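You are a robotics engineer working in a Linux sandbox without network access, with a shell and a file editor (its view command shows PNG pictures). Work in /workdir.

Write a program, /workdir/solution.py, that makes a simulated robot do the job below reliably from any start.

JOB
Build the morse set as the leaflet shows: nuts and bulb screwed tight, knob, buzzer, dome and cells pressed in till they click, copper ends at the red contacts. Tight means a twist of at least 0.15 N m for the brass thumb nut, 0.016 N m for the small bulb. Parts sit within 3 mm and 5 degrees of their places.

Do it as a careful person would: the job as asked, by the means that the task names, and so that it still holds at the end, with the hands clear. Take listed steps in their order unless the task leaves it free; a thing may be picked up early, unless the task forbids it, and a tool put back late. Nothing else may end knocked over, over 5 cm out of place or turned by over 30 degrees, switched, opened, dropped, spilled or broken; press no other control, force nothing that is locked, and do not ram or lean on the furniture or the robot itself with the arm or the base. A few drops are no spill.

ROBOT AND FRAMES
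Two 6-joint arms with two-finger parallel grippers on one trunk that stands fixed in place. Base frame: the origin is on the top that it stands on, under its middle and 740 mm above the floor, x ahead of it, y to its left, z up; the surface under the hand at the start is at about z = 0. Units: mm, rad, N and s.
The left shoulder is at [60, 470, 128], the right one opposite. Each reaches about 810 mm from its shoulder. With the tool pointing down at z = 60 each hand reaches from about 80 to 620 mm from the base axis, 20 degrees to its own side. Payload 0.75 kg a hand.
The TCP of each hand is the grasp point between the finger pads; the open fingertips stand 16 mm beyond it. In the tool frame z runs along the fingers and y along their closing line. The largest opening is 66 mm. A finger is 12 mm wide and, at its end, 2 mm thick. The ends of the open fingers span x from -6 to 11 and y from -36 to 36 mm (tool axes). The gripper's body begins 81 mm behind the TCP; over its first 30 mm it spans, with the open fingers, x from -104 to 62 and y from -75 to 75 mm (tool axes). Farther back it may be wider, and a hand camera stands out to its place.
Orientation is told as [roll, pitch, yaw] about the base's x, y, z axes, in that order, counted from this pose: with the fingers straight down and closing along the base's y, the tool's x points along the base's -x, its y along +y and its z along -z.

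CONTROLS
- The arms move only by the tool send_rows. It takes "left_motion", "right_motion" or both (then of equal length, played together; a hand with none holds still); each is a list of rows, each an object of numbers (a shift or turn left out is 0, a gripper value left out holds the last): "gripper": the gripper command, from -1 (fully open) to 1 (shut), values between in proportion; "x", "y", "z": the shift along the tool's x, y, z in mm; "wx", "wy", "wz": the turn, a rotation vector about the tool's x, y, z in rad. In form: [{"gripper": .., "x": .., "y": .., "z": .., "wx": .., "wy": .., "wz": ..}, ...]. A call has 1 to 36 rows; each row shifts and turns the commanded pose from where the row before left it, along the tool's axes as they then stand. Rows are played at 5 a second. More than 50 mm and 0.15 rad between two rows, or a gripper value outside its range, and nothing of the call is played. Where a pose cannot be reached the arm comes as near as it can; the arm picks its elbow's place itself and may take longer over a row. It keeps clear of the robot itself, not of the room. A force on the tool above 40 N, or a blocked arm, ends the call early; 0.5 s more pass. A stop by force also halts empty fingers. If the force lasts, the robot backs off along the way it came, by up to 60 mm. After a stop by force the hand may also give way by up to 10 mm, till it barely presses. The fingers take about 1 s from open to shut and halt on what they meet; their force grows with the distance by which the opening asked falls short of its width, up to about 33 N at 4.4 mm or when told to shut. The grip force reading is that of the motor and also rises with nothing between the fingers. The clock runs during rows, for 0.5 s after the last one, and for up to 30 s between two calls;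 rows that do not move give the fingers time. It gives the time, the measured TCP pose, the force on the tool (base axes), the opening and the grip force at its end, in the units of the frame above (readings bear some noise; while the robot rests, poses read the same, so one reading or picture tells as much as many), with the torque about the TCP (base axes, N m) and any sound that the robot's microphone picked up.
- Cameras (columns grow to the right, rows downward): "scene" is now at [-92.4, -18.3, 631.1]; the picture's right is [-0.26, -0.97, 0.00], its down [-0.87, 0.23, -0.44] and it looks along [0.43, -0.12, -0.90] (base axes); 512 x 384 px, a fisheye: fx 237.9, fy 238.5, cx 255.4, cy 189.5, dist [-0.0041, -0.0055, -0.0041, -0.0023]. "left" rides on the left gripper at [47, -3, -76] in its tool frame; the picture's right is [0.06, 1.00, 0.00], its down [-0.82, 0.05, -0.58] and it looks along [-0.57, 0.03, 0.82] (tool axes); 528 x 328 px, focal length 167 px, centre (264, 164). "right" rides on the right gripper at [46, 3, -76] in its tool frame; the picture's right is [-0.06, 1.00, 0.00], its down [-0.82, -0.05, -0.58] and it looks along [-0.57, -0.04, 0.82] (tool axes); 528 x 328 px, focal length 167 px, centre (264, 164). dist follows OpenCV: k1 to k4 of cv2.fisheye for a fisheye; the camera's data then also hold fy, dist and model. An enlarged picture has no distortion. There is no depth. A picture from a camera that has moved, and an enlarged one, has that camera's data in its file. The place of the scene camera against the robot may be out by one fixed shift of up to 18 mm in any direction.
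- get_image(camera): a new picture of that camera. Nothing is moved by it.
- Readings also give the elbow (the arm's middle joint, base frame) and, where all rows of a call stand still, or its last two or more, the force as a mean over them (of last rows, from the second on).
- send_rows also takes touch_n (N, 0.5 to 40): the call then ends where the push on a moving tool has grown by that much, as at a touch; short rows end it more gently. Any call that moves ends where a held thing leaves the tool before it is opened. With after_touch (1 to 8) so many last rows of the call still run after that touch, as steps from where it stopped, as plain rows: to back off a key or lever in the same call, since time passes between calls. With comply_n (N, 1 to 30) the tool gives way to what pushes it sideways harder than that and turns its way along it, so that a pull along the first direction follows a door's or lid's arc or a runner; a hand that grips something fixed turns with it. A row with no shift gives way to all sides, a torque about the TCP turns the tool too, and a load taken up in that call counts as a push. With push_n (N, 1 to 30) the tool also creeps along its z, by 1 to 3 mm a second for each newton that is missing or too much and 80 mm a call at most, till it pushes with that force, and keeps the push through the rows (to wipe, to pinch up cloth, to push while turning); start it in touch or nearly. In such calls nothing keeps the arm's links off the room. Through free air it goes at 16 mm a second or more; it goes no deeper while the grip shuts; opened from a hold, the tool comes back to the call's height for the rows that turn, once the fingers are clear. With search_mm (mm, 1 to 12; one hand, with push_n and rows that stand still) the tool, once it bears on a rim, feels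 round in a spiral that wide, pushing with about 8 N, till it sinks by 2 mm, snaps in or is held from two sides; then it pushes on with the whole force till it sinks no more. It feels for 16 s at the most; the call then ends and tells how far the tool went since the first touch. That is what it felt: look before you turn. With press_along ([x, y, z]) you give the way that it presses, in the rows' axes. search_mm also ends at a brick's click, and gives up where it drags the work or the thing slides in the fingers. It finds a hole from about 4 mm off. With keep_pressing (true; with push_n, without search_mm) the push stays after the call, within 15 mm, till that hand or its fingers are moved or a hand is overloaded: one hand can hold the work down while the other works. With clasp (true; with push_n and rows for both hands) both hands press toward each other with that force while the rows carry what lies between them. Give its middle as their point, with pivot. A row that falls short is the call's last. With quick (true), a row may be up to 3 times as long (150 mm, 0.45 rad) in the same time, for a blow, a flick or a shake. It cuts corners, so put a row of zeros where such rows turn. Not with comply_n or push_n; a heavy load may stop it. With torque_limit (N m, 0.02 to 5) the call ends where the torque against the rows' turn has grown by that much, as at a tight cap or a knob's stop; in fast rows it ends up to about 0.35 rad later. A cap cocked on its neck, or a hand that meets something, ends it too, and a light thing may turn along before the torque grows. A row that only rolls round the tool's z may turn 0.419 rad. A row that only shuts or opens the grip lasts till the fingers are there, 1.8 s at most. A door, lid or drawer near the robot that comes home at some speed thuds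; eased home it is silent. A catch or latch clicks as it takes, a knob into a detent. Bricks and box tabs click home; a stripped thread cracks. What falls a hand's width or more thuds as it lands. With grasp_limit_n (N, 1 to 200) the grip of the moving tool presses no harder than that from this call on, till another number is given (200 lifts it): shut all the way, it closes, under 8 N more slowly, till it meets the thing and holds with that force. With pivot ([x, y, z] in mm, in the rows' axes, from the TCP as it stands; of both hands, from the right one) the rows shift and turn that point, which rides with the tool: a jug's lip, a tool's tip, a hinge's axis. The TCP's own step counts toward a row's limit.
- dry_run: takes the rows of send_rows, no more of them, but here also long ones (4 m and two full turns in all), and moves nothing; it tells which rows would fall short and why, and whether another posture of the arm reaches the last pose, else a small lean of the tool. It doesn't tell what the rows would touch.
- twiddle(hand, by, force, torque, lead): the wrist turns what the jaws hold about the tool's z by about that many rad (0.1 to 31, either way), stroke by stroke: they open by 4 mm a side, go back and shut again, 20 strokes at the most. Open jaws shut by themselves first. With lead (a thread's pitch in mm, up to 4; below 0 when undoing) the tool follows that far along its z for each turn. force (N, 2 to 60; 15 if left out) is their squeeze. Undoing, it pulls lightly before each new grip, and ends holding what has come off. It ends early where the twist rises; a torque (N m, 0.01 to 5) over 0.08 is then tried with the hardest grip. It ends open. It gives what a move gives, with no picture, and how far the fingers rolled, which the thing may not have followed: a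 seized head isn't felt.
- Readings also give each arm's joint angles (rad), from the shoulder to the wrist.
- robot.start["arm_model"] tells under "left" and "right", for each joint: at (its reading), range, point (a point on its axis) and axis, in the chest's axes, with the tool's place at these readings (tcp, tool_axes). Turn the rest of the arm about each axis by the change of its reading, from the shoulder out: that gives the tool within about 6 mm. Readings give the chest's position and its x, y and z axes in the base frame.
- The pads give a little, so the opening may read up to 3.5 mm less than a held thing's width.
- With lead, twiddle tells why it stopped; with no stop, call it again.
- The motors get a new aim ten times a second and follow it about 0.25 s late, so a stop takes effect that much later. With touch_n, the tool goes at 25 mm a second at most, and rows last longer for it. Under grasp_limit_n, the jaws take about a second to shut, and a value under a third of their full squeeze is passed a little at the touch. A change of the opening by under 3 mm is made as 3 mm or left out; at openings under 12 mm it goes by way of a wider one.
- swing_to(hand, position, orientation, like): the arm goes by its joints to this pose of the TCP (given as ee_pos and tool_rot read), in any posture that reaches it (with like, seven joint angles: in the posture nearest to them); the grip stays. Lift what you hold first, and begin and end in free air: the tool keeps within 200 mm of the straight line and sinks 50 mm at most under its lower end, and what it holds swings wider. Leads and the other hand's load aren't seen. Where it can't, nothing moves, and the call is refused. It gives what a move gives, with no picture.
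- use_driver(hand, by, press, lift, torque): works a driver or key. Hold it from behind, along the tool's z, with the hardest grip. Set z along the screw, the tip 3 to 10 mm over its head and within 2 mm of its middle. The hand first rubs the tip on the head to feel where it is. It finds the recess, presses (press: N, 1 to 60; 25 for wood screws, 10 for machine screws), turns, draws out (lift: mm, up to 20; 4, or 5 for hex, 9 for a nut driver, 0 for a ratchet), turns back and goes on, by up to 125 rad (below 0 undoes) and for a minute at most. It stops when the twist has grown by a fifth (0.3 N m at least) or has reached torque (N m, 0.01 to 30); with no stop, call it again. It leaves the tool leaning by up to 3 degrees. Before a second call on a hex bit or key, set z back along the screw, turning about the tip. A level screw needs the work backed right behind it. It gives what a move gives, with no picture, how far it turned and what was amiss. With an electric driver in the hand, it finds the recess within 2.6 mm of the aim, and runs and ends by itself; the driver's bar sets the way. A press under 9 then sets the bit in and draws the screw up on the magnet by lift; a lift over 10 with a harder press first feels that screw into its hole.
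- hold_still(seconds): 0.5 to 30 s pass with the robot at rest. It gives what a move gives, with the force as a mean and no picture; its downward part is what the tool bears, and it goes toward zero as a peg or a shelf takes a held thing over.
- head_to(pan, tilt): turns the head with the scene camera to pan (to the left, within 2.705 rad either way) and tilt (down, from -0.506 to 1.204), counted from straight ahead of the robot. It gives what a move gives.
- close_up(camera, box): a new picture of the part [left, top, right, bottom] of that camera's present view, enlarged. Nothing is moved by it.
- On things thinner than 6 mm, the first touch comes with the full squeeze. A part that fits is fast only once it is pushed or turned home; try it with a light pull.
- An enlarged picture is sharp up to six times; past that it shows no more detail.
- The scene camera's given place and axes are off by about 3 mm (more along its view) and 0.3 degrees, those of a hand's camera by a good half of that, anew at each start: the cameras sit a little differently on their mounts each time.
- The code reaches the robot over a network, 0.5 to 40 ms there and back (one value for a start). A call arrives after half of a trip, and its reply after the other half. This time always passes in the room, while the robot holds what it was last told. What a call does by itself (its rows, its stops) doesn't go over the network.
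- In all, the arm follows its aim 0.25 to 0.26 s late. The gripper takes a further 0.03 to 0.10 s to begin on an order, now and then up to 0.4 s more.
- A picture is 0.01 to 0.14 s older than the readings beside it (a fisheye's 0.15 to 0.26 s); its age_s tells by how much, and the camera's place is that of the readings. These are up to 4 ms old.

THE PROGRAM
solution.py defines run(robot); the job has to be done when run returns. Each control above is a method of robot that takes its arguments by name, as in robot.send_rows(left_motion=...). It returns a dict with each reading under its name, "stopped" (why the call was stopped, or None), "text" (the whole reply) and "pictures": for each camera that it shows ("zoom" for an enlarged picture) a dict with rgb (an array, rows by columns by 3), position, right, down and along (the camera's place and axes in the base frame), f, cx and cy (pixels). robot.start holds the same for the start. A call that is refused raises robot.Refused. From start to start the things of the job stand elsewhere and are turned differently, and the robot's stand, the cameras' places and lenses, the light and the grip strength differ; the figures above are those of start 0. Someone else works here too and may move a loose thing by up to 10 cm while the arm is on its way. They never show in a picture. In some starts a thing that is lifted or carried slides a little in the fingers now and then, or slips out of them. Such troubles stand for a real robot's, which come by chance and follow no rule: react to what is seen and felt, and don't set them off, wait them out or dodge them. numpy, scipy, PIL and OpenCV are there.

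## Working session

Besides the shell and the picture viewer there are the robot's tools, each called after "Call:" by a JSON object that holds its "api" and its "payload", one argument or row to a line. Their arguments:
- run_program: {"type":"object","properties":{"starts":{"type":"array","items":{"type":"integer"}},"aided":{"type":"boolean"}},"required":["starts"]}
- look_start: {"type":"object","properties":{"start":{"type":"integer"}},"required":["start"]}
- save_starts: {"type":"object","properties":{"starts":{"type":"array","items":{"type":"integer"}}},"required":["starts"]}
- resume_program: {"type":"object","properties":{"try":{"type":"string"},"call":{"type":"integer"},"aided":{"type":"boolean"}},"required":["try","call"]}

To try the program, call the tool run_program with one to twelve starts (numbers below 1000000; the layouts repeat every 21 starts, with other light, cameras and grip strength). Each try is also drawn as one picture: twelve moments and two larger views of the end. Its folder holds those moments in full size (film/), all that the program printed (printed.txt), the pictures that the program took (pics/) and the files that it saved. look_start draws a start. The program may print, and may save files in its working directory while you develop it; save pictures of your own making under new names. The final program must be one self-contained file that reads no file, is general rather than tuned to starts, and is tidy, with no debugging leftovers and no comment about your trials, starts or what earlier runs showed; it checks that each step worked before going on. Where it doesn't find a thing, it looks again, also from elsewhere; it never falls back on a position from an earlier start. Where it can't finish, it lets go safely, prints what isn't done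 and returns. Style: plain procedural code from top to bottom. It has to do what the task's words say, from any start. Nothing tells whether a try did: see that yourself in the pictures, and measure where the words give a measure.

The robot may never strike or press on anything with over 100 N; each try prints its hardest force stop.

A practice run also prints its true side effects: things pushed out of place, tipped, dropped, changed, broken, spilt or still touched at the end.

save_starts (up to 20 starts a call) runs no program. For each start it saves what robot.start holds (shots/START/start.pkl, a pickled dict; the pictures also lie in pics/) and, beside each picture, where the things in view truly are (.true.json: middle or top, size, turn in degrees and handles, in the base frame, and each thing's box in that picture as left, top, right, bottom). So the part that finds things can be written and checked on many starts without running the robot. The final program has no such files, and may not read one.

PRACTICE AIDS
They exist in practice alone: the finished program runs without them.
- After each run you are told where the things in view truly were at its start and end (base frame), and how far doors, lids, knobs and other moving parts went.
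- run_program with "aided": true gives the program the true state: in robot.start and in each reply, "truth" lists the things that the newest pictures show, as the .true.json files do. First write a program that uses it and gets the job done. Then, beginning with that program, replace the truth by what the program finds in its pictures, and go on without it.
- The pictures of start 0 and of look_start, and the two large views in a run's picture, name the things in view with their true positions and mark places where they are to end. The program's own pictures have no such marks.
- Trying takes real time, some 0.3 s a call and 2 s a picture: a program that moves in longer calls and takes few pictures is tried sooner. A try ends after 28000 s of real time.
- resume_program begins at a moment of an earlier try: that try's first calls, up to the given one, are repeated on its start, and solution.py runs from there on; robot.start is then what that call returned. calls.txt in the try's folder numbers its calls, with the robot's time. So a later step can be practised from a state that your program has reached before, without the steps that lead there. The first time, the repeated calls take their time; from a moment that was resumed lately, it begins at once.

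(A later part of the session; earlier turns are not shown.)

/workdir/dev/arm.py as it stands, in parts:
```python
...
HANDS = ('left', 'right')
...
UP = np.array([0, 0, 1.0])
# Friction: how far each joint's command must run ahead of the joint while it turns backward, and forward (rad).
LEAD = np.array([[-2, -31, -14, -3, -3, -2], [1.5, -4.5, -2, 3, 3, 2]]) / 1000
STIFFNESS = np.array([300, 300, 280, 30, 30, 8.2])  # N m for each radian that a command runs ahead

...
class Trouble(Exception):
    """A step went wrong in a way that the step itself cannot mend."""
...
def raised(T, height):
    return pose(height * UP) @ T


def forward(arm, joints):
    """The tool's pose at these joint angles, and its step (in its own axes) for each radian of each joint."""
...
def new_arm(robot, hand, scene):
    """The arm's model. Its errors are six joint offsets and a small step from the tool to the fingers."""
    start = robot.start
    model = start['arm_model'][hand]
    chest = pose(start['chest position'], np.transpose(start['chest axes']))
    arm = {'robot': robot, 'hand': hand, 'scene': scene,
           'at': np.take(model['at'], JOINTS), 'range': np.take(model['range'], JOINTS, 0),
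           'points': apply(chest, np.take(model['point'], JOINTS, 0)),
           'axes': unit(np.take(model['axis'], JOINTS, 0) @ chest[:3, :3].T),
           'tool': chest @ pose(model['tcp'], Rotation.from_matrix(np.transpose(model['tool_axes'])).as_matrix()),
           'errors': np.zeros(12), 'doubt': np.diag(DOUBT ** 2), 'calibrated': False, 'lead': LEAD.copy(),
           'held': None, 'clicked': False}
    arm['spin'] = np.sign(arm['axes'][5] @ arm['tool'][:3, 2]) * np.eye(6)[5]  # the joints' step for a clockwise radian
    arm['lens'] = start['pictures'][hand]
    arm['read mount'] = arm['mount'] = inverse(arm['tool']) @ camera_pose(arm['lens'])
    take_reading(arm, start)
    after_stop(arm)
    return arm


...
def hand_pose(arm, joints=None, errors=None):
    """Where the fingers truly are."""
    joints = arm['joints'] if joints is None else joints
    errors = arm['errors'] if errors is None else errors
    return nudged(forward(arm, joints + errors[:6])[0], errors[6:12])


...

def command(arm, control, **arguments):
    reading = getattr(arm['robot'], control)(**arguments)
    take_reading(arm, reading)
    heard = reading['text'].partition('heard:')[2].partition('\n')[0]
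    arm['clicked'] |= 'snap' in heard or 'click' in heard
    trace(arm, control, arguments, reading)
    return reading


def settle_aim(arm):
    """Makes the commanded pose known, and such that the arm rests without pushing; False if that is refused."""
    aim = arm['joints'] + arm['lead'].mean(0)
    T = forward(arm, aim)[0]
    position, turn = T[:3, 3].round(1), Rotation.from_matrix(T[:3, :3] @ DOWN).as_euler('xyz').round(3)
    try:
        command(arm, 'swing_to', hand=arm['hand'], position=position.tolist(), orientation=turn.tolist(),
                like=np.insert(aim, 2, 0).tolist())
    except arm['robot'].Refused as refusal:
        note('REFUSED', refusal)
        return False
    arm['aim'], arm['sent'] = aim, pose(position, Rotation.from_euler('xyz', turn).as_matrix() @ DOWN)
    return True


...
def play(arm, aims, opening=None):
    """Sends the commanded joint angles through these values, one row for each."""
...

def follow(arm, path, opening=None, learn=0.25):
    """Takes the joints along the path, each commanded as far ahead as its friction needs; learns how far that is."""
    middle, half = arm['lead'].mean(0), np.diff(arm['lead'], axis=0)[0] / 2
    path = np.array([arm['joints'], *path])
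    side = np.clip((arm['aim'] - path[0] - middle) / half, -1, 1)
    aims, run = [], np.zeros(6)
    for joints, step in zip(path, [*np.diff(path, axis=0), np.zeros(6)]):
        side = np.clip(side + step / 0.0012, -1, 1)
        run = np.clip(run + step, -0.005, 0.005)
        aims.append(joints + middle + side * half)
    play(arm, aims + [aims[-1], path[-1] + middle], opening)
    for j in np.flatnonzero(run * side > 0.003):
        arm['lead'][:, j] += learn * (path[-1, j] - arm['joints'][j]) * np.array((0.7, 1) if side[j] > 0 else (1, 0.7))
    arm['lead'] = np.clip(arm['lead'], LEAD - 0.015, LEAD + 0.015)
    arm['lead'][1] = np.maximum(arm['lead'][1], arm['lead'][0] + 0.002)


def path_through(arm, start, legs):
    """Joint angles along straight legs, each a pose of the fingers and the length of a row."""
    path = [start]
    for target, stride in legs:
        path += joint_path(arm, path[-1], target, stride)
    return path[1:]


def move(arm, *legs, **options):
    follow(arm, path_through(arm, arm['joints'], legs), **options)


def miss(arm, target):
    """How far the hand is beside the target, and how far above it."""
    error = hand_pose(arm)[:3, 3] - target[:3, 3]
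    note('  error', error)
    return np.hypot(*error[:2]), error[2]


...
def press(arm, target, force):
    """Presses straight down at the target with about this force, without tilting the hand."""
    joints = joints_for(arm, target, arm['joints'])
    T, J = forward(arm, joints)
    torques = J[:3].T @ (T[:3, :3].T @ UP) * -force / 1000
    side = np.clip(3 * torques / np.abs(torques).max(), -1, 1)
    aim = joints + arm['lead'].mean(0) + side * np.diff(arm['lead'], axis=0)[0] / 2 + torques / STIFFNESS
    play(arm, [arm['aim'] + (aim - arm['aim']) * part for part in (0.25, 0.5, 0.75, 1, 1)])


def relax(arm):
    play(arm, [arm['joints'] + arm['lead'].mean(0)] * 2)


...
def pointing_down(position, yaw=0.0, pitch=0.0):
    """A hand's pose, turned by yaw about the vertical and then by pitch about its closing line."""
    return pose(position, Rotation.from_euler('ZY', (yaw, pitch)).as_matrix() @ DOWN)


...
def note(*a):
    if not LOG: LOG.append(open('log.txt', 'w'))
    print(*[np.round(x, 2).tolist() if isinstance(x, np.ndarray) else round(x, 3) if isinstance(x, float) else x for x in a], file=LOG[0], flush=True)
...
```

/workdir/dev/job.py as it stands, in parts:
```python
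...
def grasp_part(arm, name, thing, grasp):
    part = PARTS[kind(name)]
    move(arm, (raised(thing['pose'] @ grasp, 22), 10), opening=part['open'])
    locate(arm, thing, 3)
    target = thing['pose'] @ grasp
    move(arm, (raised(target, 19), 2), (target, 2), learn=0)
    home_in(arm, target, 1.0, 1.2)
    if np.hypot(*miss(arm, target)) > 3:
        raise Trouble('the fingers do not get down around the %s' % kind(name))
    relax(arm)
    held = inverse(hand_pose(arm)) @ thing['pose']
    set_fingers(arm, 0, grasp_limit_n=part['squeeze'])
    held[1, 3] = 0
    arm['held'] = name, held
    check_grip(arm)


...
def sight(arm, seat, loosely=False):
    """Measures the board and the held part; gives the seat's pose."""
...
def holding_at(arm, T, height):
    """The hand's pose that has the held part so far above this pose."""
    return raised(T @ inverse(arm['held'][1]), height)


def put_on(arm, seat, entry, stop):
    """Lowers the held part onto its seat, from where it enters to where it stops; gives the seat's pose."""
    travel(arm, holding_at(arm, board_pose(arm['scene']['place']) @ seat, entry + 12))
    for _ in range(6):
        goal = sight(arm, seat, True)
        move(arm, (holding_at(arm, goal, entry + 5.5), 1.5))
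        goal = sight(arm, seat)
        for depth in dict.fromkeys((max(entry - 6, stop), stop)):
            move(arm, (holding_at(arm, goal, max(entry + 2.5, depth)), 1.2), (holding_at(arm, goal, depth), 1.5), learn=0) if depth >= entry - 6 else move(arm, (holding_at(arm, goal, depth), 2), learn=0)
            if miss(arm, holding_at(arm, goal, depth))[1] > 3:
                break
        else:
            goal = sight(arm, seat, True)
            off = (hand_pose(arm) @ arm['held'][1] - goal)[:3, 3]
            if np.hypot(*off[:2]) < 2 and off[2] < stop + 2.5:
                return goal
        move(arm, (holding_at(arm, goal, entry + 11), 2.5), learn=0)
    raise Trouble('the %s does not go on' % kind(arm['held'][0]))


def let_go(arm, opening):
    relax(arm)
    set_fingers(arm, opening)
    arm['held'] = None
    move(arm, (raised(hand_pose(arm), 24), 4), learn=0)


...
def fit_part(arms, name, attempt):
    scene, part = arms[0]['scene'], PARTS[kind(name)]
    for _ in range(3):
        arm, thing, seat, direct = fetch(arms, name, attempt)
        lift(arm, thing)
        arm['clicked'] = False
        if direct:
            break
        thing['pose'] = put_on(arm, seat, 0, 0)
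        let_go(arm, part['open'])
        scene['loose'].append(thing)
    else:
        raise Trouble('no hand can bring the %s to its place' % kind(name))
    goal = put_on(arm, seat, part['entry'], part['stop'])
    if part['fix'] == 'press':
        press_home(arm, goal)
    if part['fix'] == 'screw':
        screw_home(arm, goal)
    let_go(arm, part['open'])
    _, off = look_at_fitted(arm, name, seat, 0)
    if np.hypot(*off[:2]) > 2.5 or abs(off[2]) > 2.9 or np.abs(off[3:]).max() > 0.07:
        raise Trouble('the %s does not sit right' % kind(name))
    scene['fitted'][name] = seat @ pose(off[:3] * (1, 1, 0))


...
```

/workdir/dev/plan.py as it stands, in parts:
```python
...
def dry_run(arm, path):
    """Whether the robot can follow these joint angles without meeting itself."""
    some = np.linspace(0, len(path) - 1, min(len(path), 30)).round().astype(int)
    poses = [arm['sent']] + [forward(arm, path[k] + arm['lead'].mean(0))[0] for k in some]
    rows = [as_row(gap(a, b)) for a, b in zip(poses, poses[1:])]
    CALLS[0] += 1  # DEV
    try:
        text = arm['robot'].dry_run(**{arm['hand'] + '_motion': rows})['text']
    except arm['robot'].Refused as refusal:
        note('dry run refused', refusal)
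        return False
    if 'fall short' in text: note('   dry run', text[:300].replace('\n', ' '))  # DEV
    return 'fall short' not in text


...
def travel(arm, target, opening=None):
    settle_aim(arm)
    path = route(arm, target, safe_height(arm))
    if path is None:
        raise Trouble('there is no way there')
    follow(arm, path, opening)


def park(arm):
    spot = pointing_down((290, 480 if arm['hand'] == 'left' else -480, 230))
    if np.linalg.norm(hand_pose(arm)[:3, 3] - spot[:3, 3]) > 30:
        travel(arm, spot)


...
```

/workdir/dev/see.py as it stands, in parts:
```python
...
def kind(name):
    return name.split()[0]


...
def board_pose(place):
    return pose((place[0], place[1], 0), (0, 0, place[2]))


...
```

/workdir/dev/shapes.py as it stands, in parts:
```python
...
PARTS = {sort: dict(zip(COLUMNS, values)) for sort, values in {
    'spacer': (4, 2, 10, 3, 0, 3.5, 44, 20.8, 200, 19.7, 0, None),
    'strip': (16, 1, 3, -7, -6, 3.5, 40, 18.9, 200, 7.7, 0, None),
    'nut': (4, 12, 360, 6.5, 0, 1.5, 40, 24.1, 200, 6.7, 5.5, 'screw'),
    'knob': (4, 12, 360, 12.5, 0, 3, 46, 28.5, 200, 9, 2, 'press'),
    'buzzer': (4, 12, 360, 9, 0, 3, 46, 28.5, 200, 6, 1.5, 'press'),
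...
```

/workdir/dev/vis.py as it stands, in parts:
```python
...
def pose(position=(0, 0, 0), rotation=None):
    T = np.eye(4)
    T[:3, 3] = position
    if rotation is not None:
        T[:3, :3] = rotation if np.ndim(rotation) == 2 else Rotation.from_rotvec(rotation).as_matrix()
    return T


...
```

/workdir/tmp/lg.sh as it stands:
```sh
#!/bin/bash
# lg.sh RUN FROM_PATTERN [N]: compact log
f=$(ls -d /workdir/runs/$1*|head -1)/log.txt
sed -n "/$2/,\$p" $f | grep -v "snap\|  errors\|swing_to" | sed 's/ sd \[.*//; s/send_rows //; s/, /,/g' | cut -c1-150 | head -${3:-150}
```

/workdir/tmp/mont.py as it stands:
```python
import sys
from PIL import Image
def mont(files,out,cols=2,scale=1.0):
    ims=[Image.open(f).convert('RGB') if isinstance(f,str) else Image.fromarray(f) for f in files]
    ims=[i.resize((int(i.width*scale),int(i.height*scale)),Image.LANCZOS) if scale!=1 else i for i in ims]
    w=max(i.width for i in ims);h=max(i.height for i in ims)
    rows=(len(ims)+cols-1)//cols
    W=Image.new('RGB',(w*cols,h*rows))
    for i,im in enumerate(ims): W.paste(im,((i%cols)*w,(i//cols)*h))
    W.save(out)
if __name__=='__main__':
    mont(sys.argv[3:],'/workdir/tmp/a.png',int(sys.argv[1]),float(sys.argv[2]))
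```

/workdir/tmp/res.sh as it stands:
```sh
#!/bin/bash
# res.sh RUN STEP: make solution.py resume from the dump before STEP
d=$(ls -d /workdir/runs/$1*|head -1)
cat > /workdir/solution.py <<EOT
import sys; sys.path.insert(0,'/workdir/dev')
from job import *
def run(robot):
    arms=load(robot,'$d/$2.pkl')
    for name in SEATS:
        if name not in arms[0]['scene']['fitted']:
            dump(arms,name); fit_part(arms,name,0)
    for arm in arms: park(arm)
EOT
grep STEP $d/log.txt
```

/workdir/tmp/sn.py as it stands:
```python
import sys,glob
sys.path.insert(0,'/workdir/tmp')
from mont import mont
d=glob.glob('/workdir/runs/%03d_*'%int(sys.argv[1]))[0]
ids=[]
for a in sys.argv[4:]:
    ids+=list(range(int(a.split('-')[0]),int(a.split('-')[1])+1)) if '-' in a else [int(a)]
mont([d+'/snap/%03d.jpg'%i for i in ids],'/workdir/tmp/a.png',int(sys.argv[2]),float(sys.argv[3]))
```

Call:
{"api": "resume_program", "payload": {
  "try": "037_start1",
  "call": 844
}}

```text
start 1: the program crashed; ended at 953 s after 3 calls; force stops 0; side effects: morse cell0 is still touched; picture: runs/038_start1/film.png
truly, at the start (base frame, mm): morse board middle [183.0, -18.0, 20.0], turned -90.0 degrees; spacer block middle [233.0, 190.0, 10.0], turned 0.0 degrees; brass strip middle [165.0, 265.0, 21.0], turned 0.0 degrees; brass thumb nut middle [153.0, 189.0, 11.0], turned 90.0 degrees; brass thumb nut middle [107.0, 189.0, 11.0], turned 90.0 degrees; round cell middle [218.0, -271.0, 17.0], turned -92.0 degrees; round cell middle [215.0, -341.0, 17.0], turned 88.0 degrees; key knob middle [62.0, 189.0, 15.0], turned 90.0 degrees; buzzer middle [143.0, -263.0, 14.0], turned 88.0 degrees; lamp dome middle [140.0, -343.0, 23.0], turned 88.0 degrees; orange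 t-shirt middle [289.0, 547.0, 31.0], its own corners (two of the hem, then the upper outer ends) [[321.0, 558.0, 9.0], [295.0, 565.0, 1.0], [231.0, 633.0, 1.0], [316.0, 447.0, 2.0]], the middle of its top edge [245.0, 530.0, 2.0], 21% lying open; buzzer parts tray middle [167.0, -304.0, 7.0], turned -92.0 degrees; magnifying glass middle [630.0, 560.0, 9.0], turned -65.0 degrees; tape measure middle [650.0, -530.0, 33.0], turned -70.0 degrees; key parts tray middle [165.0, 225.0, 10.0], turned -90.0 degrees; morse set leaflet middle [415.0, -15.0, 133.0], turned -89.0 degrees
truly, at the end (base frame, mm): morse board middle [170.0, -1.0, 20.0], turned -97.0 degrees; spacer block middle [124.0, 72.0, 24.0], turned -97.0 degrees; brass strip middle [117.0, 10.0, 35.0], turned -97.0 degrees; brass thumb nut middle [127.0, 100.0, 39.0], turned 165.0 degrees; brass thumb nut middle [121.0, 45.0, 39.0], turned 164.0 degrees; round cell middle [217.0, 86.0, 43.0], turned -97.0 degrees; round cell middle [215.0, -340.0, 17.0], turned 87.0 degrees; key knob middle [106.0, -79.0, 42.0], turned 77.0 degrees; buzzer middle [207.0, -33.0, 28.0], turned 87.0 degrees; lamp dome middle [199.0, -97.0, 41.0], turned 56.0 degrees; key parts tray middle [165.0, 225.0, 10.0], turned -90.0 degrees; orange t-shirt middle [289.0, 547.0, 31.0], its own corners (two of the hem, then the upper outer ends) [[321.0, 558.0, 9.0], [295.0, 565.0, 1.0], [231.0, 633.0, 1.0], [316.0, 447.0, 2.0]], the middle of its top edge [245.0, 530.0, 2.0], 21% lying open; morse set leaflet middle [415.0, -15.0, 133.0], turned -89.0 degrees; buzzer parts tray middle [167.0, -303.0, 7.0], turned -93.0 degrees; magnifying glass middle [630.0, 560.0, 9.0], turned -65.0 degrees
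Traceback (most recent call last):
  File "solution.py", line 8, in run
    goal=sight(arm,SEATS['cell 1'])
  File "/workdir/dev/job.py", line 150, in sight
    measure_held(arm, pictures, [(BOARD, board)] + with_fitted(scene, board), loosely)
    ~~~~~~~~~~~~^^^^^^^^^^^^^^^^^^^^^^^^^^^^^^^^^^^^^^^^^^^^^^^^^^^^^^^^^^^^^^^^^^^^^^
  File "/workdir/dev/job.py", line 85, in measure_held
    raise Trouble('the %s does not sit in the fingers as it should' % kind(name))
arm.Trouble: the cell does not sit in the fingers as it should
```

```bash
cd /workdir; tmp/lg.sh 038 '.' 20;  python tmp/sn.py 38 2 1 1 2
```

```text
board 0.904 [-0.21,0.7,0.52,0.02,-0.2,-0.12]
cell 1 0.482 [-1.13,0.24,0.69,-0.01,0.13,-0.15]
```

View /workdir/tmp/a.png

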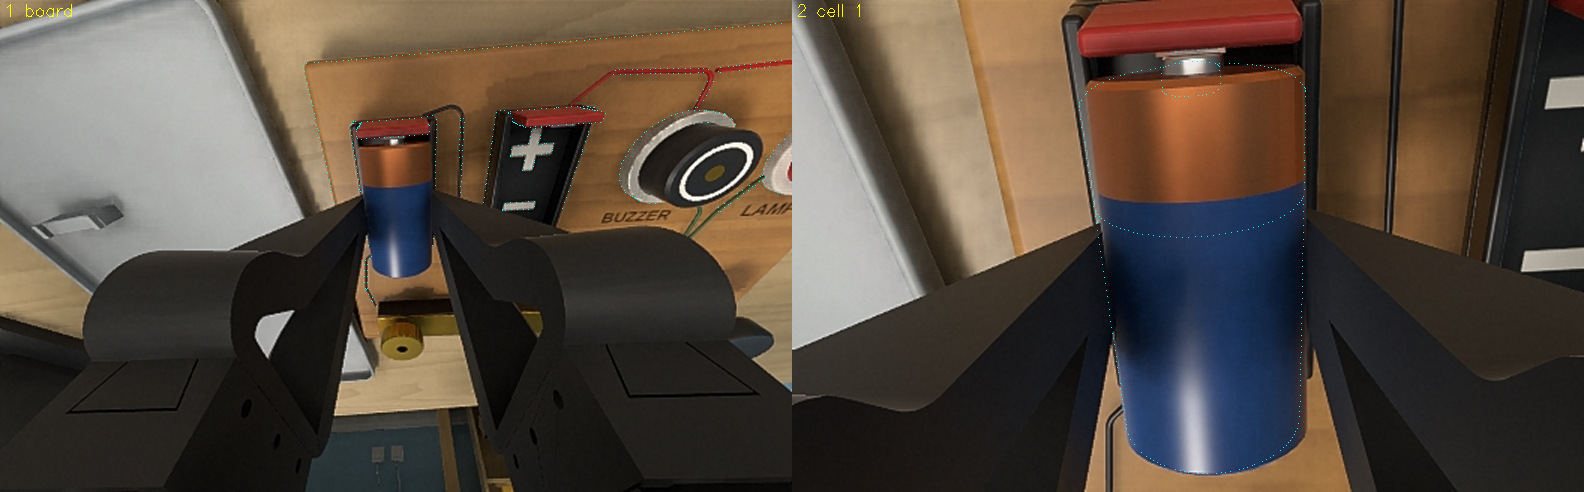

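```bash
cd /workdir
cat > solution.py <<'E'
import sys; sys.path.insert(0,'/workdir/dev')
from job import *
import random
def run(robot):
    scene = {'place': np.array([170.0, 0, -np.pi / 2]), 'leaflet': pose((400, 0, 0)), 'loose': [], 'fitted': {}}
    arms = [new_arm(robot, hand, scene) for hand in HANDS]
    rng=np.random.default_rng(int(abs(robot.start['left_ee_pos'][0])*10))
    for a in arms: park(a)
    for arm in arms:
        s=1 if arm['hand']=='left' else -1
        for (x,y) in [(100,300),(200,340),(220,240),(100,180),(130,80),(210,20),(120,-30),(210,-85),(110,-100)]:
            T=pointing_down((x,y*s,115),rng.uniform(-1,1))
            try:
                travel(arm,T)
                for k in range(4):
                    U=pose((*rng.uniform(-2,2,2),0))@T
                    move(arm,(raised(U,-9*(k+1)),1.5))
                move(arm,(raised(T,-10),2.5))
            except Trouble as e: note(e)
        park(arm)
E
python - <<'E'
s=open('/workdir/dev/arm.py').read()
s=s.replace("""    for j in np.flatnonzero(run * side > 0.003):
""","""    print(HANDS.index(arm['hand']), learn, len(path), int(arm['held'] is not None), *path[-1], *run, *side, *(aims[-1] - path[-1]), *middle, *(arm['joints'] - path[-1]), file=open('leads.txt', 'a'))  # DEV
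    for j in np.flatnonzero(run * side > 0.003):
""")
open('/workdir/dev/arm.py','w').write(s)
E
```

```text
(no output)
```

Call:
{"api": "run_program", "payload": {
  "starts": [1,2,3]
}}

```text
start 1: the program ran to its end; ended at 342 s after 158 calls; force stops 0; side effects: none; picture: runs/039_start1/film.png
truly, at the start (base frame, mm): morse board middle [183.0, -18.0, 20.0], turned -90.0 degrees; spacer block middle [233.0, 190.0, 10.0], turned 0.0 degrees; brass strip middle [165.0, 265.0, 21.0], turned 0.0 degrees; brass thumb nut middle [153.0, 189.0, 11.0], turned 90.0 degrees; brass thumb nut middle [107.0, 189.0, 11.0], turned 90.0 degrees; round cell middle [218.0, -271.0, 17.0], turned -92.0 degrees; round cell middle [215.0, -341.0, 17.0], turned 88.0 degrees; key knob middle [62.0, 189.0, 15.0], turned 90.0 degrees; buzzer middle [143.0, -263.0, 14.0], turned 88.0 degrees; lamp dome middle [140.0, -343.0, 23.0], turned 88.0 degrees; orange t-shirt middle [289.0, 547.0, 31.0], its own corners (two of the hem, then the upper outer ends) [[321.0, 558.0, 9.0], [295.0, 565.0, 1.0], [231.0, 633.0, 1.0], [316.0, 447.0, 2.0]], the middle of its top edge [245.0, 530.0, 2.0], 21% lying open; buzzer parts tray middle [167.0, -304.0, 7.0], turned -92.0 degrees; magnifying glass middle [630.0, 560.0, 9.0], turned -65.0 degrees; tape measure middle [650.0, -530.0, 33.0], turned -70.0 degrees; key parts tray middle [165.0, 225.0, 10.0], turned -90.0 degrees; morse set leaflet middle [415.0, -15.0, 133.0], turned -89.0 degrees
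truly, at the end (base frame, mm): morse board middle [183.0, -18.0, 20.0], turned -90.0 degrees; spacer block middle [233.0, 190.0, 10.0], turned 0.0 degrees; brass strip middle [165.0, 265.0, 21.0], turned 0.0 degrees; brass thumb nut middle [153.0, 189.0, 11.0], turned 90.0 degrees; brass thumb nut middle [107.0, 189.0, 11.0], turned 90.0 degrees; round cell middle [218.0, -271.0, 17.0], turned -92.0 degrees; round cell middle [215.0, -341.0, 17.0], turned 88.0 degrees; key knob middle [62.0, 189.0, 15.0], turned 90.0 degrees; buzzer middle [143.0, -263.0, 14.0], turned 88.0 degrees; lamp dome middle [140.0, -343.0, 23.0], turned 88.0 degrees; orange t-shirt middle [289.0, 547.0, 31.0], its own corners (two of the hem, then the upper outer ends) [[321.0, 558.0, 9.0], [295.0, 565.0, 1.0], [231.0, 633.0, 1.0], [316.0, 447.0, 2.0]], the middle of its top edge [245.0, 530.0, 2.0], 21% lying open; buzzer parts tray middle [167.0, -304.0, 7.0], turned -92.0 degrees; key parts tray middle [165.0, 225.0, 10.0], turned -90.0 degrees; tape measure middle [650.0, -530.0, 33.0], turned -70.0 degrees; magnifying glass middle [630.0, 560.0, 9.0], turned -65.0 degrees; offcut bin middle [620.0, -680.0, 63.0], turned -90.0 degrees

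start 2: the program ran to its end; ended at 352 s after 158 calls; force stops 0; side effects: none; picture: runs/039_start2/film.png
truly, at the start (base frame, mm): morse board middle [159.0, -10.0, 20.0], turned -89.0 degrees; spacer block middle [231.0, 191.0, 10.0], turned 1.0 degrees; brass strip middle [162.0, 265.0, 21.0], turned 1.0 degrees; brass thumb nut middle [151.0, 189.0, 11.0], turned 91.0 degrees; brass thumb nut middle [105.0, 188.0, 11.0], turned 91.0 degrees; round cell middle [227.0, -235.0, 17.0], turned -92.0 degrees; round cell middle [224.0, -305.0, 17.0], turned 88.0 degrees; key knob middle [60.0, 188.0, 15.0], turned 91.0 degrees; buzzer middle [152.0, -227.0, 14.0], turned 88.0 degrees; lamp dome middle [149.0, -307.0, 23.0], turned 88.0 degrees; morse set leaflet middle [435.0, -4.0, 133.0], turned -90.0 degrees; buzzer parts tray middle [176.0, -268.0, 7.0], turned -92.0 degrees; key parts tray middle [163.0, 225.0, 10.0], turned -89.0 degrees; tape measure middle [650.0, -530.0, 33.0], turned -70.0 degrees
truly, at the end (base frame, mm): morse board middle [159.0, -10.0, 20.0], turned -89.0 degrees; spacer block middle [231.0, 191.0, 10.0], turned 1.0 degrees; brass strip middle [162.0, 265.0, 21.0], turned 1.0 degrees; brass thumb nut middle [151.0, 189.0, 11.0], turned 91.0 degrees; brass thumb nut middle [105.0, 188.0, 11.0], turned 91.0 degrees; round cell middle [227.0, -235.0, 17.0], turned -92.0 degrees; round cell middle [224.0, -305.0, 17.0], turned 88.0 degrees; key knob middle [60.0, 188.0, 15.0], turned 91.0 degrees; buzzer middle [152.0, -227.0, 14.0], turned 88.0 degrees; lamp dome middle [149.0, -307.0, 23.0], turned 88.0 degrees; orange t-shirt middle [289.0, 547.0, 31.0], its own corners (two of the hem, then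 the upper outer ends) [[321.0, 558.0, 9.0], [295.0, 565.0, 1.0], [231.0, 633.0, 1.0], [316.0, 447.0, 2.0]], the middle of its top edge [245.0, 530.0, 2.0], 21% lying open; buzzer parts tray middle [176.0, -268.0, 7.0], turned -92.0 degrees; key parts tray middle [163.0, 225.0, 10.0], turned -89.0 degrees; tape measure middle [650.0, -530.0, 33.0], turned -70.0 degrees; magnifying glass middle [630.0, 560.0, 9.0], turned -65.0 degrees; offcut bin middle [620.0, -680.0, 63.0], turned -90.0 degrees

start 3: the program ran to its end; ended at 355 s after 158 calls; force stops 0; side effects: none; picture: runs/039_start3/film.png
truly, at the start (base frame, mm): morse board middle [158.0, -11.0, 20.0], turned -85.0 degrees; spacer block middle [236.0, 201.0, 10.0], turned 1.0 degrees; brass strip middle [167.0, 275.0, 21.0], turned 1.0 degrees; brass thumb nut middle [156.0, 199.0, 11.0], turned 91.0 degrees; brass thumb nut middle [110.0, 198.0, 11.0], turned 91.0 degrees; round cell middle [227.0, -265.0, 17.0], turned -95.0 degrees; round cell middle [220.0, -335.0, 17.0], turned 85.0 degrees; key knob middle [65.0, 197.0, 15.0], turned 91.0 degrees; buzzer middle [152.0, -253.0, 14.0], turned 85.0 degrees; lamp dome middle [145.0, -333.0, 23.0], turned 85.0 degrees; morse set leaflet middle [448.0, -119.0, 133.0], turned -80.0 degrees; buzzer parts tray middle [174.0, -295.0, 7.0], turned -95.0 degrees; key parts tray middle [167.0, 235.0, 10.0], turned -89.0 degrees; tape measure middle [650.0, -530.0, 33.0], turned -70.0 degrees
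truly, at the end (base frame, mm): morse board middle [158.0, -11.0, 20.0], turned -85.0 degrees; spacer block middle [236.0, 201.0, 10.0], turned 1.0 degrees; brass strip middle [167.0, 275.0, 21.0], turned 1.0 degrees; brass thumb nut middle [156.0, 199.0, 11.0], turned 91.0 degrees; brass thumb nut middle [110.0, 198.0, 11.0], turned 91.0 degrees; round cell middle [227.0, -265.0, 17.0], turned -95.0 degrees; round cell middle [220.0, -335.0, 17.0], turned 85.0 degrees; key knob middle [65.0, 197.0, 15.0], turned 91.0 degrees; buzzer middle [152.0, -253.0, 14.0], turned 85.0 degrees; lamp dome middle [145.0, -333.0, 23.0], turned 85.0 degrees; orange t-shirt middle [289.0, 547.0, 31.0], its own corners (two of the hem, then the upper outer ends) [[321.0, 558.0, 9.0], [295.0, 565.0, 1.0], [231.0, 633.0, 1.0], [316.0, 447.0, 2.0]], the middle of its top edge [245.0, 530.0, 2.0], 21% lying open; buzzer parts tray middle [174.0, -295.0, 7.0], turned -95.0 degrees; key parts tray middle [167.0, 235.0, 10.0], turned -89.0 degrees; tape measure middle [650.0, -530.0, 33.0], turned -70.0 degrees; morse set leaflet middle [448.0, -119.0, 133.0], turned -80.0 degrees; magnifying glass middle [630.0, 560.0, 9.0], turned -65.0 degrees
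```

```bash
cd /workdir; cat > tmp/ld.py <<'E'
import numpy as np,glob,sys
import matplotlib; matplotlib.use('Agg'); import matplotlib.pyplot as plt
E
python -c "import matplotlib" 2>&1; cat dev/plot.py; cat > tmp/ld.py <<'E'
import numpy as np,glob,sys,cv2
def load(pat):
    return [(f,np.loadtxt(f)) for f in sorted(glob.glob('/workdir/runs/%s/leads.txt'%pat))]
if __name__=='__main__':
    D=load(sys.argv[1])
    W,H=420,300
    im=np.full((H*2,W*3,3),255,np.uint8)
    cols=[(255,0,0),(0,160,0),(0,0,255),(200,120,0),(160,0,160),(0,150,150),(0,0,0),(120,120,120)]
    for n,(f,d) in enumerate(D):
        q,run,side,used,mid,err=[d[:,4+6*k:10+6*k] for k in range(6)]
        need=(used-err)*1000
        for j in range(6):
            ox,oy=W*(j%3),H*(j//3)
            rng=(-55,15) if j in(1,2) else (-25,25)
            for v in range(rng[0],rng[1],5):
                y=int(oy+H-(v-rng[0])/(rng[1]-rng[0])*H); cv2.line(im,(ox,y),(ox+W-5,y),(225,225,225) if v else (0,0,0),1)
                if v%10==0: cv2.putText(im,str(v),(ox,y),0,0.35,(0,0,0))
            for i in range(len(d)):
                if run[i,j]*side[i,j]>0.003 and d[i,1]>0:
                    x=int(ox+20+(q[i,1]+0.7)/1.9*(W-20)); y=int(oy+H-(need[i,j]-rng[0])/(rng[1]-rng[0])*H)
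                    c=cols[(2*n+int(d[i,0]))%8]
                    cv2.circle(im,(x,y),3,c,-1 if side[i,j]>0 else 1)
    cv2.imwrite('/workdir/tmp/a.png',im)
E
python tmp/ld.py '039*'
```

```text
Traceback (most recent call last):
  File "<string>", line 1, in <module>
    import matplotlib
ModuleNotFoundError: No module named 'matplotlib'
import numpy as np,cv2
def plot(series,title='',w=520,h=330):
    im=np.full((h,w,3),255,np.uint8)
    X=np.concatenate([s[0] for s in series]);Y=np.concatenate([s[1] for s in series])
    x0,x1,y0,y1=X.min(),X.max()+1e-9,Y.min(),Y.max()+1e-9
    for i,(x,y) in enumerate(series):
        p=np.column_stack([40+(np.array(x)-x0)/(x1-x0)*(w-50),h-20-(np.array(y)-y0)/(y1-y0)*(h-40)]).astype(int)
        c=[(200,0,0),(0,0,200),(0,150,0),(200,0,200),(0,150,150),(0,0,0)][i%6]
        cv2.polylines(im,[p],False,c)
        for q in p: cv2.circle(im,tuple(map(int,q)),1,c,-1)
    for t,a in ((f'{y1:.1f}',(0,25)),(f'{y0:.1f}',(0,h-22)),(f'{x0:.1f}',(40,h-5)),(f'{x1:.1f}',(w-50,h-5)),(title,(200,12))): cv2.putText(im,t,a,0,.4,(0,0,0))
    return im
```

View /workdir/tmp/a.png

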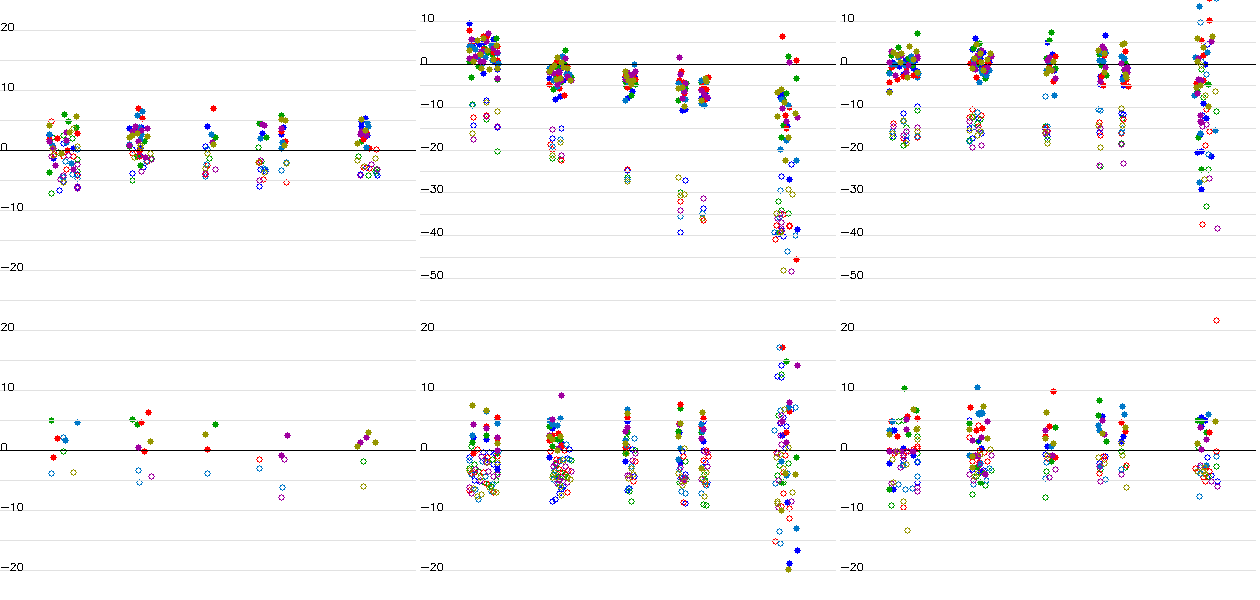

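```bash
cd /workdir; cat > tmp/ld2.py <<'E'
import sys; sys.path[:0]=['tmp','dev']
from ld import *
import pickle
from job import *
arms=pickle.load(open('runs/034_start1/bulb.pkl','rb'))
D=load(sys.argv[1]); d=np.concatenate([x for f,x in D]); src=np.concatenate([np.full(len(x),n) for n,(f,x) in enumerate(D)])
q,run,side,used,mid,err=[d[:,4+6*k:10+6*k] for k in range(6)]
need=(used-err)*1000
F=[forward(arms[int(h)],qq) for h,qq in zip(d[:,0],q)]
r=np.array([np.linalg.norm((T[:3,3]-arms[int(h)]['points'][0])[:2]) for (T,J),h in zip(F,d[:,0])])
E=np.array([T[:3,:3]@J[:3]@e for (T,J),e in zip(F,err)])
for j in range(6):
  for sg in (-1,1):
    m=(run[:,j]*side[:,j]>0.003)&(side[:,j]*sg>0)&(d[:,1]>0)&(r<565)
    out=[]
    for X in (np.c_[np.ones(len(r))],np.c_[np.ones(len(r)),(r-400)/100],np.c_[np.ones(len(r)),np.sin(q[:,1])]):
        c=np.linalg.lstsq(X[m],need[m,j],rcond=None)[0]; out.append((c.round(1).tolist(),np.std(need[m,j]-X[m]@c).round(1).item()))
    print(j,sg,m.sum(),out)
for lo,hi in ((100,250),(250,350),(350,450),(450,540),(540,640)):
    m=(r>lo)&(r<hi)&(d[:,2]<16)&(side[:,1]>0); print(lo,hi,m.sum(),q[m,1:3].mean(0).round(2),'err mean',E[m].mean(0).round(2),'sd',E[m].std(0).round(2), need[m,1:3].mean(0).round(1))
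E
python tmp/ld2.py '039*'
```

```text
Traceback (most recent call last):
  File "/workdir/tmp/ld2.py", line 6, in <module>
    D=load(sys.argv[1]); d=np.concatenate([x for f,x in D]); src=np.concatenate([np.full(len(x),n) for n,(f,x) in enumerate(D)])
TypeError: load() missing 1 required positional argument: 'path'
```

```bash
cd /workdir; sed -i 's/^from ld import \*/import ld/; s/D=load(/D=ld.load(/' tmp/ld2.py; python tmp/ld2.py '039*'
```

```text
0 -1 87 [([-2.2], 2.4), ([-2.5, -0.3], 2.4), ([-2.3, -0.9], 2.4)]
0 1 79 [([2.2], 2.3), ([2.7, 0.6], 2.2), ([2.4, 1.8], 2.2)]
1 -1 51 [([-21.9], 8.7), ([-26.9, -6.9], 2.8), ([-22.6, -21.4], 2.8)]
1 1 196 [([-1.8], 4.2), ([-4.0, -2.7], 2.6), ([-2.2, -8.7], 2.6)]
2 -1 84 [([-15.1], 3.1), ([-15.1, 0.1], 3.1), ([-15.1, 0.2], 3.1)]
2 1 176 [([0.1], 2.6), ([0.1, -0.0], 2.6), ([0.1, -0.1], 2.6)]
3 -1 13 [([-3.3], 2.5), ([-3.8, -0.7], 2.3), ([-3.3, -2.5], 2.3)]
3 1 17 [([2.5], 2.3), ([2.1, -0.4], 2.2), ([2.3, -1.1], 2.2)]
4 -1 177 [([-3.8], 2.6), ([-3.8, 0.0], 2.6), ([-3.8, 0.0], 2.6)]
4 1 81 [([2.7], 2.6), ([2.8, 0.1], 2.6), ([2.7, 0.4], 2.6)]
5 -1 92 [([-2.5], 3.3), ([-2.5, -0.1], 3.3), ([-2.5, -0.4], 3.3)]
5 1 83 [([2.2], 3.7), ([2.7, 0.6], 3.7), ([2.3, 1.9], 3.6)]
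100 250 53 [-0.49  2.49] err mean [ 0.1  -0.05  0.35] sd [0.49 0.64 0.8 ] [ 2.9 -1.3]
250 350 54 [-0.13  2.18] err mean [ 0.03 -0.01 -0.79] sd [0.56 0.64 0.78] [-2.4 -1.9]
350 450 28 [0.2  1.76] err mean [-0.01  0.11 -0.69] sd [0.67 0.87 0.58] [-4.  -2.2]
450 540 53 [0.51 1.28] err mean [-0.18 -0.03 -0.37] sd [0.89 0.61 0.83] [-6.3 -3.8]
540 640 35 [0.94 0.48] err mean [-0.05  0.11  0.85] sd [0.7  0.59 4.34] [-11.6  -8.3]
```

```bash
cd /workdir; cat >> tmp/ld2.py <<'E'
np.set_printoptions(linewidth=200,suppress=True)
m=np.flatnonzero((r>540))
for i in m[:36]: print(src[i],int(d[i,0]),int(d[i,2]),round(r[i]),F[i][0][2,3].round(),q[i,1:3].round(2),'run',(run[i,1:3]*1000).round(),'side',side[i,1:3].round(1),'used',(used[i,1:3]*1000).round(),'err',(err[i,1:3]*1000).round(),E[i].round(1))
E
python tmp/ld2.py '039*' | tail -36
```

```text
0 0 11 575 115.0 [1.   0.32] run [ 5. -5.] side [ 1. -1.] used [ -8. -13.] err [ 30. -37.] [-0.9 -0.7 -6.7]
0 0 14 576 106.0 [0.97 0.41] run [-5.  5.] side [-1.  1.] used [-35.   7.] err [-11.  28.] [-0.2  1.2 -1.7]
0 0 10 574 97.0 [0.93 0.51] run [-5.  5.] side [-1.  1.] used [-32.  -0.] err [8. 9.] [ 0.5  0.2 -7.4]
0 0 4 576 88.0 [0.94 0.53] run [-2.  5.] side [-1.  1.] used [-34.  -3.] err [-1. -3.] [ 1.7 -0.2  1.2]
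0 0 9 575 79.0 [0.92 0.59] run [-5.  5.] side [-1.  1.] used [-34.  -2.] err [-8. 27.] [ 0.5  1.9 -3.7]
0 0 15 575 105.0 [0.96 0.43] run [ 5. -5.] side [ 1. -1.] used [-14. -15.] err [ 13. -39.] [-1.2 -0.9  4.1]
0 0 10 572 115.0 [0.95 0.42] run [ 5. -5.] side [ 1. -1.] used [-17.  -5.] err [ -3. -10.] [-0.7  0.5  4.5]
0 0 11 574 106.0 [0.95 0.45] run [2. 5.] side [1. 1.] used [-17.  -0.] err [ 2. 12.] [-0.7  0.5 -4.6]
0 0 10 573 97.0 [0.92 0.53] run [-5.  5.] side [-1.  1.] used [-34.  -3.] err [ 5. 17.] [ 0.5  0.5 -8. ]
0 0 7 571 88.0 [0.9 0.6] run [-5.  5.] side [-1.  1.] used [-35.  -6.] err [ 5. 15.] [-0.1  0.8 -7. ]
0 0 4 574 79.0 [0.92 0.6 ] run [ 5. -5.] side [ 1. -1.] used [-18. -11.] err [-11.   6.] [-1.   0.5  4.3]
0 0 11 572 105.0 [0.93 0.5 ] run [ 5. -5.] side [ 1. -1.] used [-16. -12.] err [-9. -0.] [0.4 0.7 4.9]
0 1 11 575 115.0 [0.99 0.33] run [ 5. -5.] side [ 1. -1.] used [ -7. -16.] err [-3. -5.] [-1.3  0.4  3.4]
0 1 10 577 106.0 [0.99 0.38] run [-2.  5.] side [-0.4  1. ] used [-21.   1.] err [ 23. -60.] [-0.8  2.3  4.1]
0 1 16 576 97.0 [0.96 0.46] run [-5.  5.] side [-1.  1.] used [-28.  13.] err [ 6. 18.] [-1.1 -0.5 -8.9]
0 1 12 573 88.0 [0.91 0.58] run [-5.  5.] side [-1.  1.] used [-30.   9.] err [ 9. 13.] [-0.  -1.2 -9.2]
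0 1 4 576 79.0 [0.93 0.57] run [ 5. -5.] side [ 1. -1.] used [ -9. -10.] err [-0. -2.] [ 0.7 -0.3  0.8]
0 1 12 575 105.0 [0.96 0.44] run [ 5. -5.] side [ 1. -1.] used [-9. -9.] err [-10.  15.] [-0.4 -0.4  1.4]
0 1 12 572 115.0 [0.94 0.43] run [ 5. -5.] side [ 1. -1.] used [ -6. -13.] err [ 1. 20.] [ 0.6 -0.2 -6.4]
0 1 8 572 106.0 [0.92 0.5 ] run [-5.  5.] side [-1.  1.] used [-31.  -1.] err [ 3. 24.] [-0.5 -0.3 -9.1]
0 1 3 574 97.0 [0.93 0.52] run [ 5. -5.] side [ 1. -1.] used [ -7. -22.] err [  8. -18.] [-1.2  1.8  1. ]
0 1 11 572 88.0 [0.91 0.59] run [-5.  5.] side [-1.  1.] used [-33.  -3.] err [-1. 14.] [ 0.6 -1.  -3.6]
0 1 6 572 79.0 [0.9  0.63] run [-2.  5.] side [-1.  1.] used [-33.  -7.] err [ 1. -0.] [ 0.1 -0.9 -0.6]
0 1 12 572 105.0 [0.92 0.5 ] run [ 5. -5.] side [ 1. -1.] used [ -9. -20.] err [  9. -19.] [-0.3  0.2  0.6]
1 0 11 575 115.0 [1.   0.33] run [ 5. -5.] side [ 1. -1.] used [ -7. -15.] err [-7. 45.] [ 1.4  0.5 -8.8]
1 0 8 575 106.0 [0.96 0.43] run [-5.  5.] side [-1.  1.] used [-29. -10.] err [  9. -25.] [-1.  -1.   2.1]
1 0 9 576 97.0 [0.96 0.46] run [-5.  5.] side [-1.  1.] used [-31.  -3.] err [  7. -14.] [-0.1 -0.2  0.2]
1 0 14 574 88.0 [0.92 0.57] run [-5.  5.] side [-1.  1.] used [-33.  -0.] err [ 6. -5.] [ 0.2  0.7 -2. ]
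1 0 7 577 79.0 [0.94 0.56] run [ 5. -5.] side [ 1. -1.] used [ -9. -18.] err [3. 1.] [-0.6 -0.7 -2. ]
1 0 13 575 105.0 [0.96 0.44] run [ 5. -5.] side [ 1. -1.] used [-10. -18.] err [ 1. -3.] [ 0.9 -0.1  0.5]
1 0 10 572 115.0 [0.95 0.42] run [ 5. -5.] side [ 1. -1.] used [-10. -18.] err [ 5. -7.] [ 0.9 -0.1 -0.9]
1 0 10 573 106.0 [0.93 0.48] run [-5.  5.] side [-1.  1.] used [-36.   3.] err [-1.  7.] [-0.2  0.9 -1.6]
1 0 7 574 97.0 [0.93 0.51] run [3. 5.] side [1. 1.] used [-11.   1.] err [-0. -1.] [-0.1  0.4  0.4]
1 0 12 571 88.0 [0.9  0.61] run [-5.  5.] side [-1.  1.] used [-36.   2.] err [2. 6.] [-0.6  0.2 -3. ]
1 0 6 571 79.0 [0.89 0.65] run [-5.  5.] side [-1.  1.] used [-36.  -0.] err [  5. -16.] [ 1.  -0.5  2.1]
1 0 12 572 105.0 [0.93 0.5 ] run [ 5. -5.] side [ 1. -1.] used [-12. -15.] err [-19.  22.] [0.1 0.4 4.1]
```

```bash
cd /workdir; sed -i '/^np.set_printoptions/,$d' tmp/ld2.py; cat >> tmp/ld2.py <<'E'
L=np.array([[-2.3,-22.6,-15.1,-3.3,-3.8,-2.4],[2.3,-2.2,0.1,2.5,2.7,2.4]]); S=np.array([[0,-21.4,0,0,0,0],[0,-8.7,0,0,0,0]])
for n in range(len(D)):
  for h in (0,1):
    o=[]
    for j in range(6):
      for k,sg in enumerate((-1,1)):
        m=(run[:,j]*side[:,j]>0.003)&(side[:,j]*sg>0)&(d[:,1]>0)&(r<565)&(src==n)&(d[:,0]==h)
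        res=need[m,j]-L[k,j]-S[k,j]*np.sin(q[m,1]); o.append('%5.1f(%2d)'%(res.mean() if m.any() else 0,m.sum()))
    print(n,h,*o)
E
python tmp/ld2.py '039*' | tail -6
```

```text
0 0  -1.1(12)  -0.2(12)   0.8( 9)  -0.5(33)   1.3(14)   0.2(30)   0.0( 0)   0.0( 0)   0.5(30)  -2.1(13)   1.2(10)  -2.3(12)
0 1   1.0(15)  -0.4(12)  -1.1( 8)  -0.4(34)  -0.6(14)   0.9(28)   3.0( 1)   2.1( 4)  -0.4(30)  -0.4(13)   0.0(15)  -0.7(13)
1 0   0.2(16)   0.6(11)  -0.5( 8)   0.7(33)   0.4(14)  -1.4(29)   1.7( 1)  -0.6( 6)   0.6(29)   0.6(14)   1.7(19)   1.0(14)
1 1  -0.5(15)  -0.2(14)   0.3( 8)  -0.1(31)   1.1(14)  -0.6(30)  -0.1( 7)   0.5( 2)  -0.1(29)   1.0(14)  -1.8(14)   1.5(15)
2 0  -1.0(14)  -0.6(18)  -0.5( 8)   0.4(33)  -2.1(14)   0.2(30)  -1.3( 3)  -1.9( 3)   0.1(29)   0.7(14)  -1.3(16)  -1.2(16)
2 1   1.4(15)   0.5(12)   0.6(10)   0.1(32)  -0.3(14)   0.5(29)  -0.4( 1)  -0.5( 2)  -0.9(30)   0.2(13)  -0.2(18)   0.4(13)
```

```bash
cd /workdir
python - <<'E'
import re
s=open('dev/arm.py').read()
s=s.replace("""# Friction: how far each joint's command must run ahead of the joint while it turns backward, and forward (rad).
LEAD = np.array([[-2, -31, -14, -3, -3, -2], [1.5, -4.5, -2, 3, 3, 2]]) / 1000
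""","""# How far each joint's command must run ahead of the joint while it turns backward, and forward (rad),
# and what the arm's weight adds to that as the shoulder leans out.
LEAD = np.array([[-2.3, -22.6, -15.1, -3.3, -3.8, -2.4], [2.3, -2.2, 0.1, 2.5, 2.7, 2.4]]) / 1000
SAG = np.array([[0, -21.4, 0, 0, 0, 0], [0, -8.7, 0, 0, 0, 0]]) / 1000
""")
s=s.replace(", 'lead': LEAD.copy(),",",")
s=s.replace('''def command(arm, control''','''def aim_for(joints, side=0):
    """The command that keeps the joints here; side is 1 for a joint that turns forward, -1 backward, 0 at rest."""
    backward, forward = LEAD + SAG * np.sin(joints[1])
    return joints + (forward + backward + side * (forward - backward)) / 2


def command(arm, control''')
s=s.replace("backward, forward = LEAD + SAG * np.sin(joints[1])\n    return joints + (forward + backward + side * (forward - backward)) / 2","low, high = LEAD + SAG * np.sin(joints[1])\n    return joints + (high + low + side * (high - low)) / 2")
s=s.replace("aim = arm['joints'] + arm['lead'].mean(0)\n","aim = aim_for(arm['joints'])\n")
a=s.index("def follow("); b=s.index("def path_through")
s=s[:a]+'''def follow(arm, path, opening=None):
    """Takes the joints along the path, each commanded as far ahead as its friction needs."""
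    path, aims = np.array([arm['joints'], *path]), []
    side = np.clip((arm['aim'] - aim_for(path[0])) / (aim_for(path[0], 1) - aim_for(path[0])), -1, 1)
    for joints, step in zip(path, [*np.diff(path, axis=0), np.zeros(6)]):
        side = np.clip(side + step / 0.0012, -1, 1)
        aims.append(aim_for(joints, side))
    play(arm, aims + [aims[-1], aim_for(path[-1])], opening)
    print(HANDS.index(arm['hand']), 1, len(path), int(arm['held'] is not None), *path[-1], *np.clip(path[-1] - path[max(0, len(path) - 5)], -0.005, 0.005), *side, *(aims[-1] - path[-1]), *(aim_for(path[-1]) - path[-1]), *(arm['joints'] - path[-1]), file=open('leads.txt', 'a'))  # DEV


'''+s[b:]
s=s.replace("""def move(arm, *legs, **options):
    follow(arm, path_through(arm, arm['joints'], legs), **options)""","""def move(arm, *legs, opening=None):
    follow(arm, path_through(arm, arm['joints'], legs), opening)""")
s=s.replace(", learn=0)",")")
s=s.replace("aim = joints + arm['lead'].mean(0) + side * np.diff(arm['lead'], axis=0)[0] / 2 + torques / STIFFNESS","aim = aim_for(joints, side) + torques / STIFFNESS")
s=s.replace("[arm['joints'] + arm['lead'].mean(0)] * 2","[aim_for(arm['joints'])] * 2")
open('dev/arm.py','w').write(s)
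s=open('dev/plan.py').read()
s=s.replace("path[k] + arm['lead'].mean(0)","aim_for(path[k])")
open('dev/plan.py','w').write(s)
s=open('dev/job.py').read()
s=s.replace(", learn=0)",")")
a=s.index("def put_on("); b=s.index("def let_go")
s=s[:a]+'''def way_in(sort):
    """The steps into the seat, as shifts along the part and heights.

    A cell first lowers its flat end between the walls, using the room beside its nub, and then slides back."""
    entry, stop = PARTS[sort]['entry'], PARTS[sort]['stop']
    if sort == 'cell':
        return [[(1.3, entry + 2.5), (1.3, 11)], [(-1.2, 10.5), (-0.8, stop)]]
    return [[(0, entry + 2.5), (0, max(entry - 6, stop))]] + [[(0, stop)]] * (entry - 6 > stop)


def lower(arm, goal, steps):
    """Lowers the held part step by step; False if something holds it up."""
    for legs in steps:
        targets = [holding_at(arm, goal @ pose((shift, 0, 0)), height) for shift, height in legs]
        move(arm, *[(target, 1.4) for target in targets])
        if miss(arm, targets[-1])[1] > 3.5:
            return False
    return True


def put_on(arm, seat, steps):
    """Brings the held part over its seat and lowers it; gives the seat's pose."""
    hover, stop = steps[0][0][1] + 3.5, steps[-1][-1][1]
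    travel(arm, holding_at(arm, board_pose(arm['scene']['place']) @ seat, hover + 7))
    for _ in range(6):
        goal = sight(arm, seat, True)
        move(arm, (holding_at(arm, goal @ pose((steps[0][0][0], 0, 0)), hover), 1.5))
        goal = sight(arm, seat)
        if lower(arm, goal, steps):
            goal = sight(arm, seat, True)
            off = (hand_pose(arm) @ arm['held'][1] - goal)[:3, 3]
            if np.hypot(*off[:2]) < 2 and off[2] < stop + 2.5:
                return goal
        move(arm, (holding_at(arm, goal, hover + 6), 2.5))
    raise Trouble('the %s does not go on' % kind(arm['held'][0]))


'''+s[b:]
s=s.replace("put_on(arm, seat, 0, 0)","put_on(arm, seat, [[(0, 2.5), (0, 0)]])").replace("put_on(arm, seat, part['entry'], part['stop'])","put_on(arm, seat, way_in(kind(name)))")
open('dev/job.py','w').write(s)
E
grep -n "lead\|learn" dev/{arm,plan,job,see,find}.py | cut -c1-120; tmp/res.sh 037 cell1
```

```text
dev/arm.py:206:    print(HANDS.index(arm['hand']), 1, len(path), int(arm['held'] is not None), *path[-1], *np.clip(path[
STEP bulb call 704 time 0 0
STEP dome call 786 time 0 858.0
STEP cell 1 call 820 time 0 908.9
```

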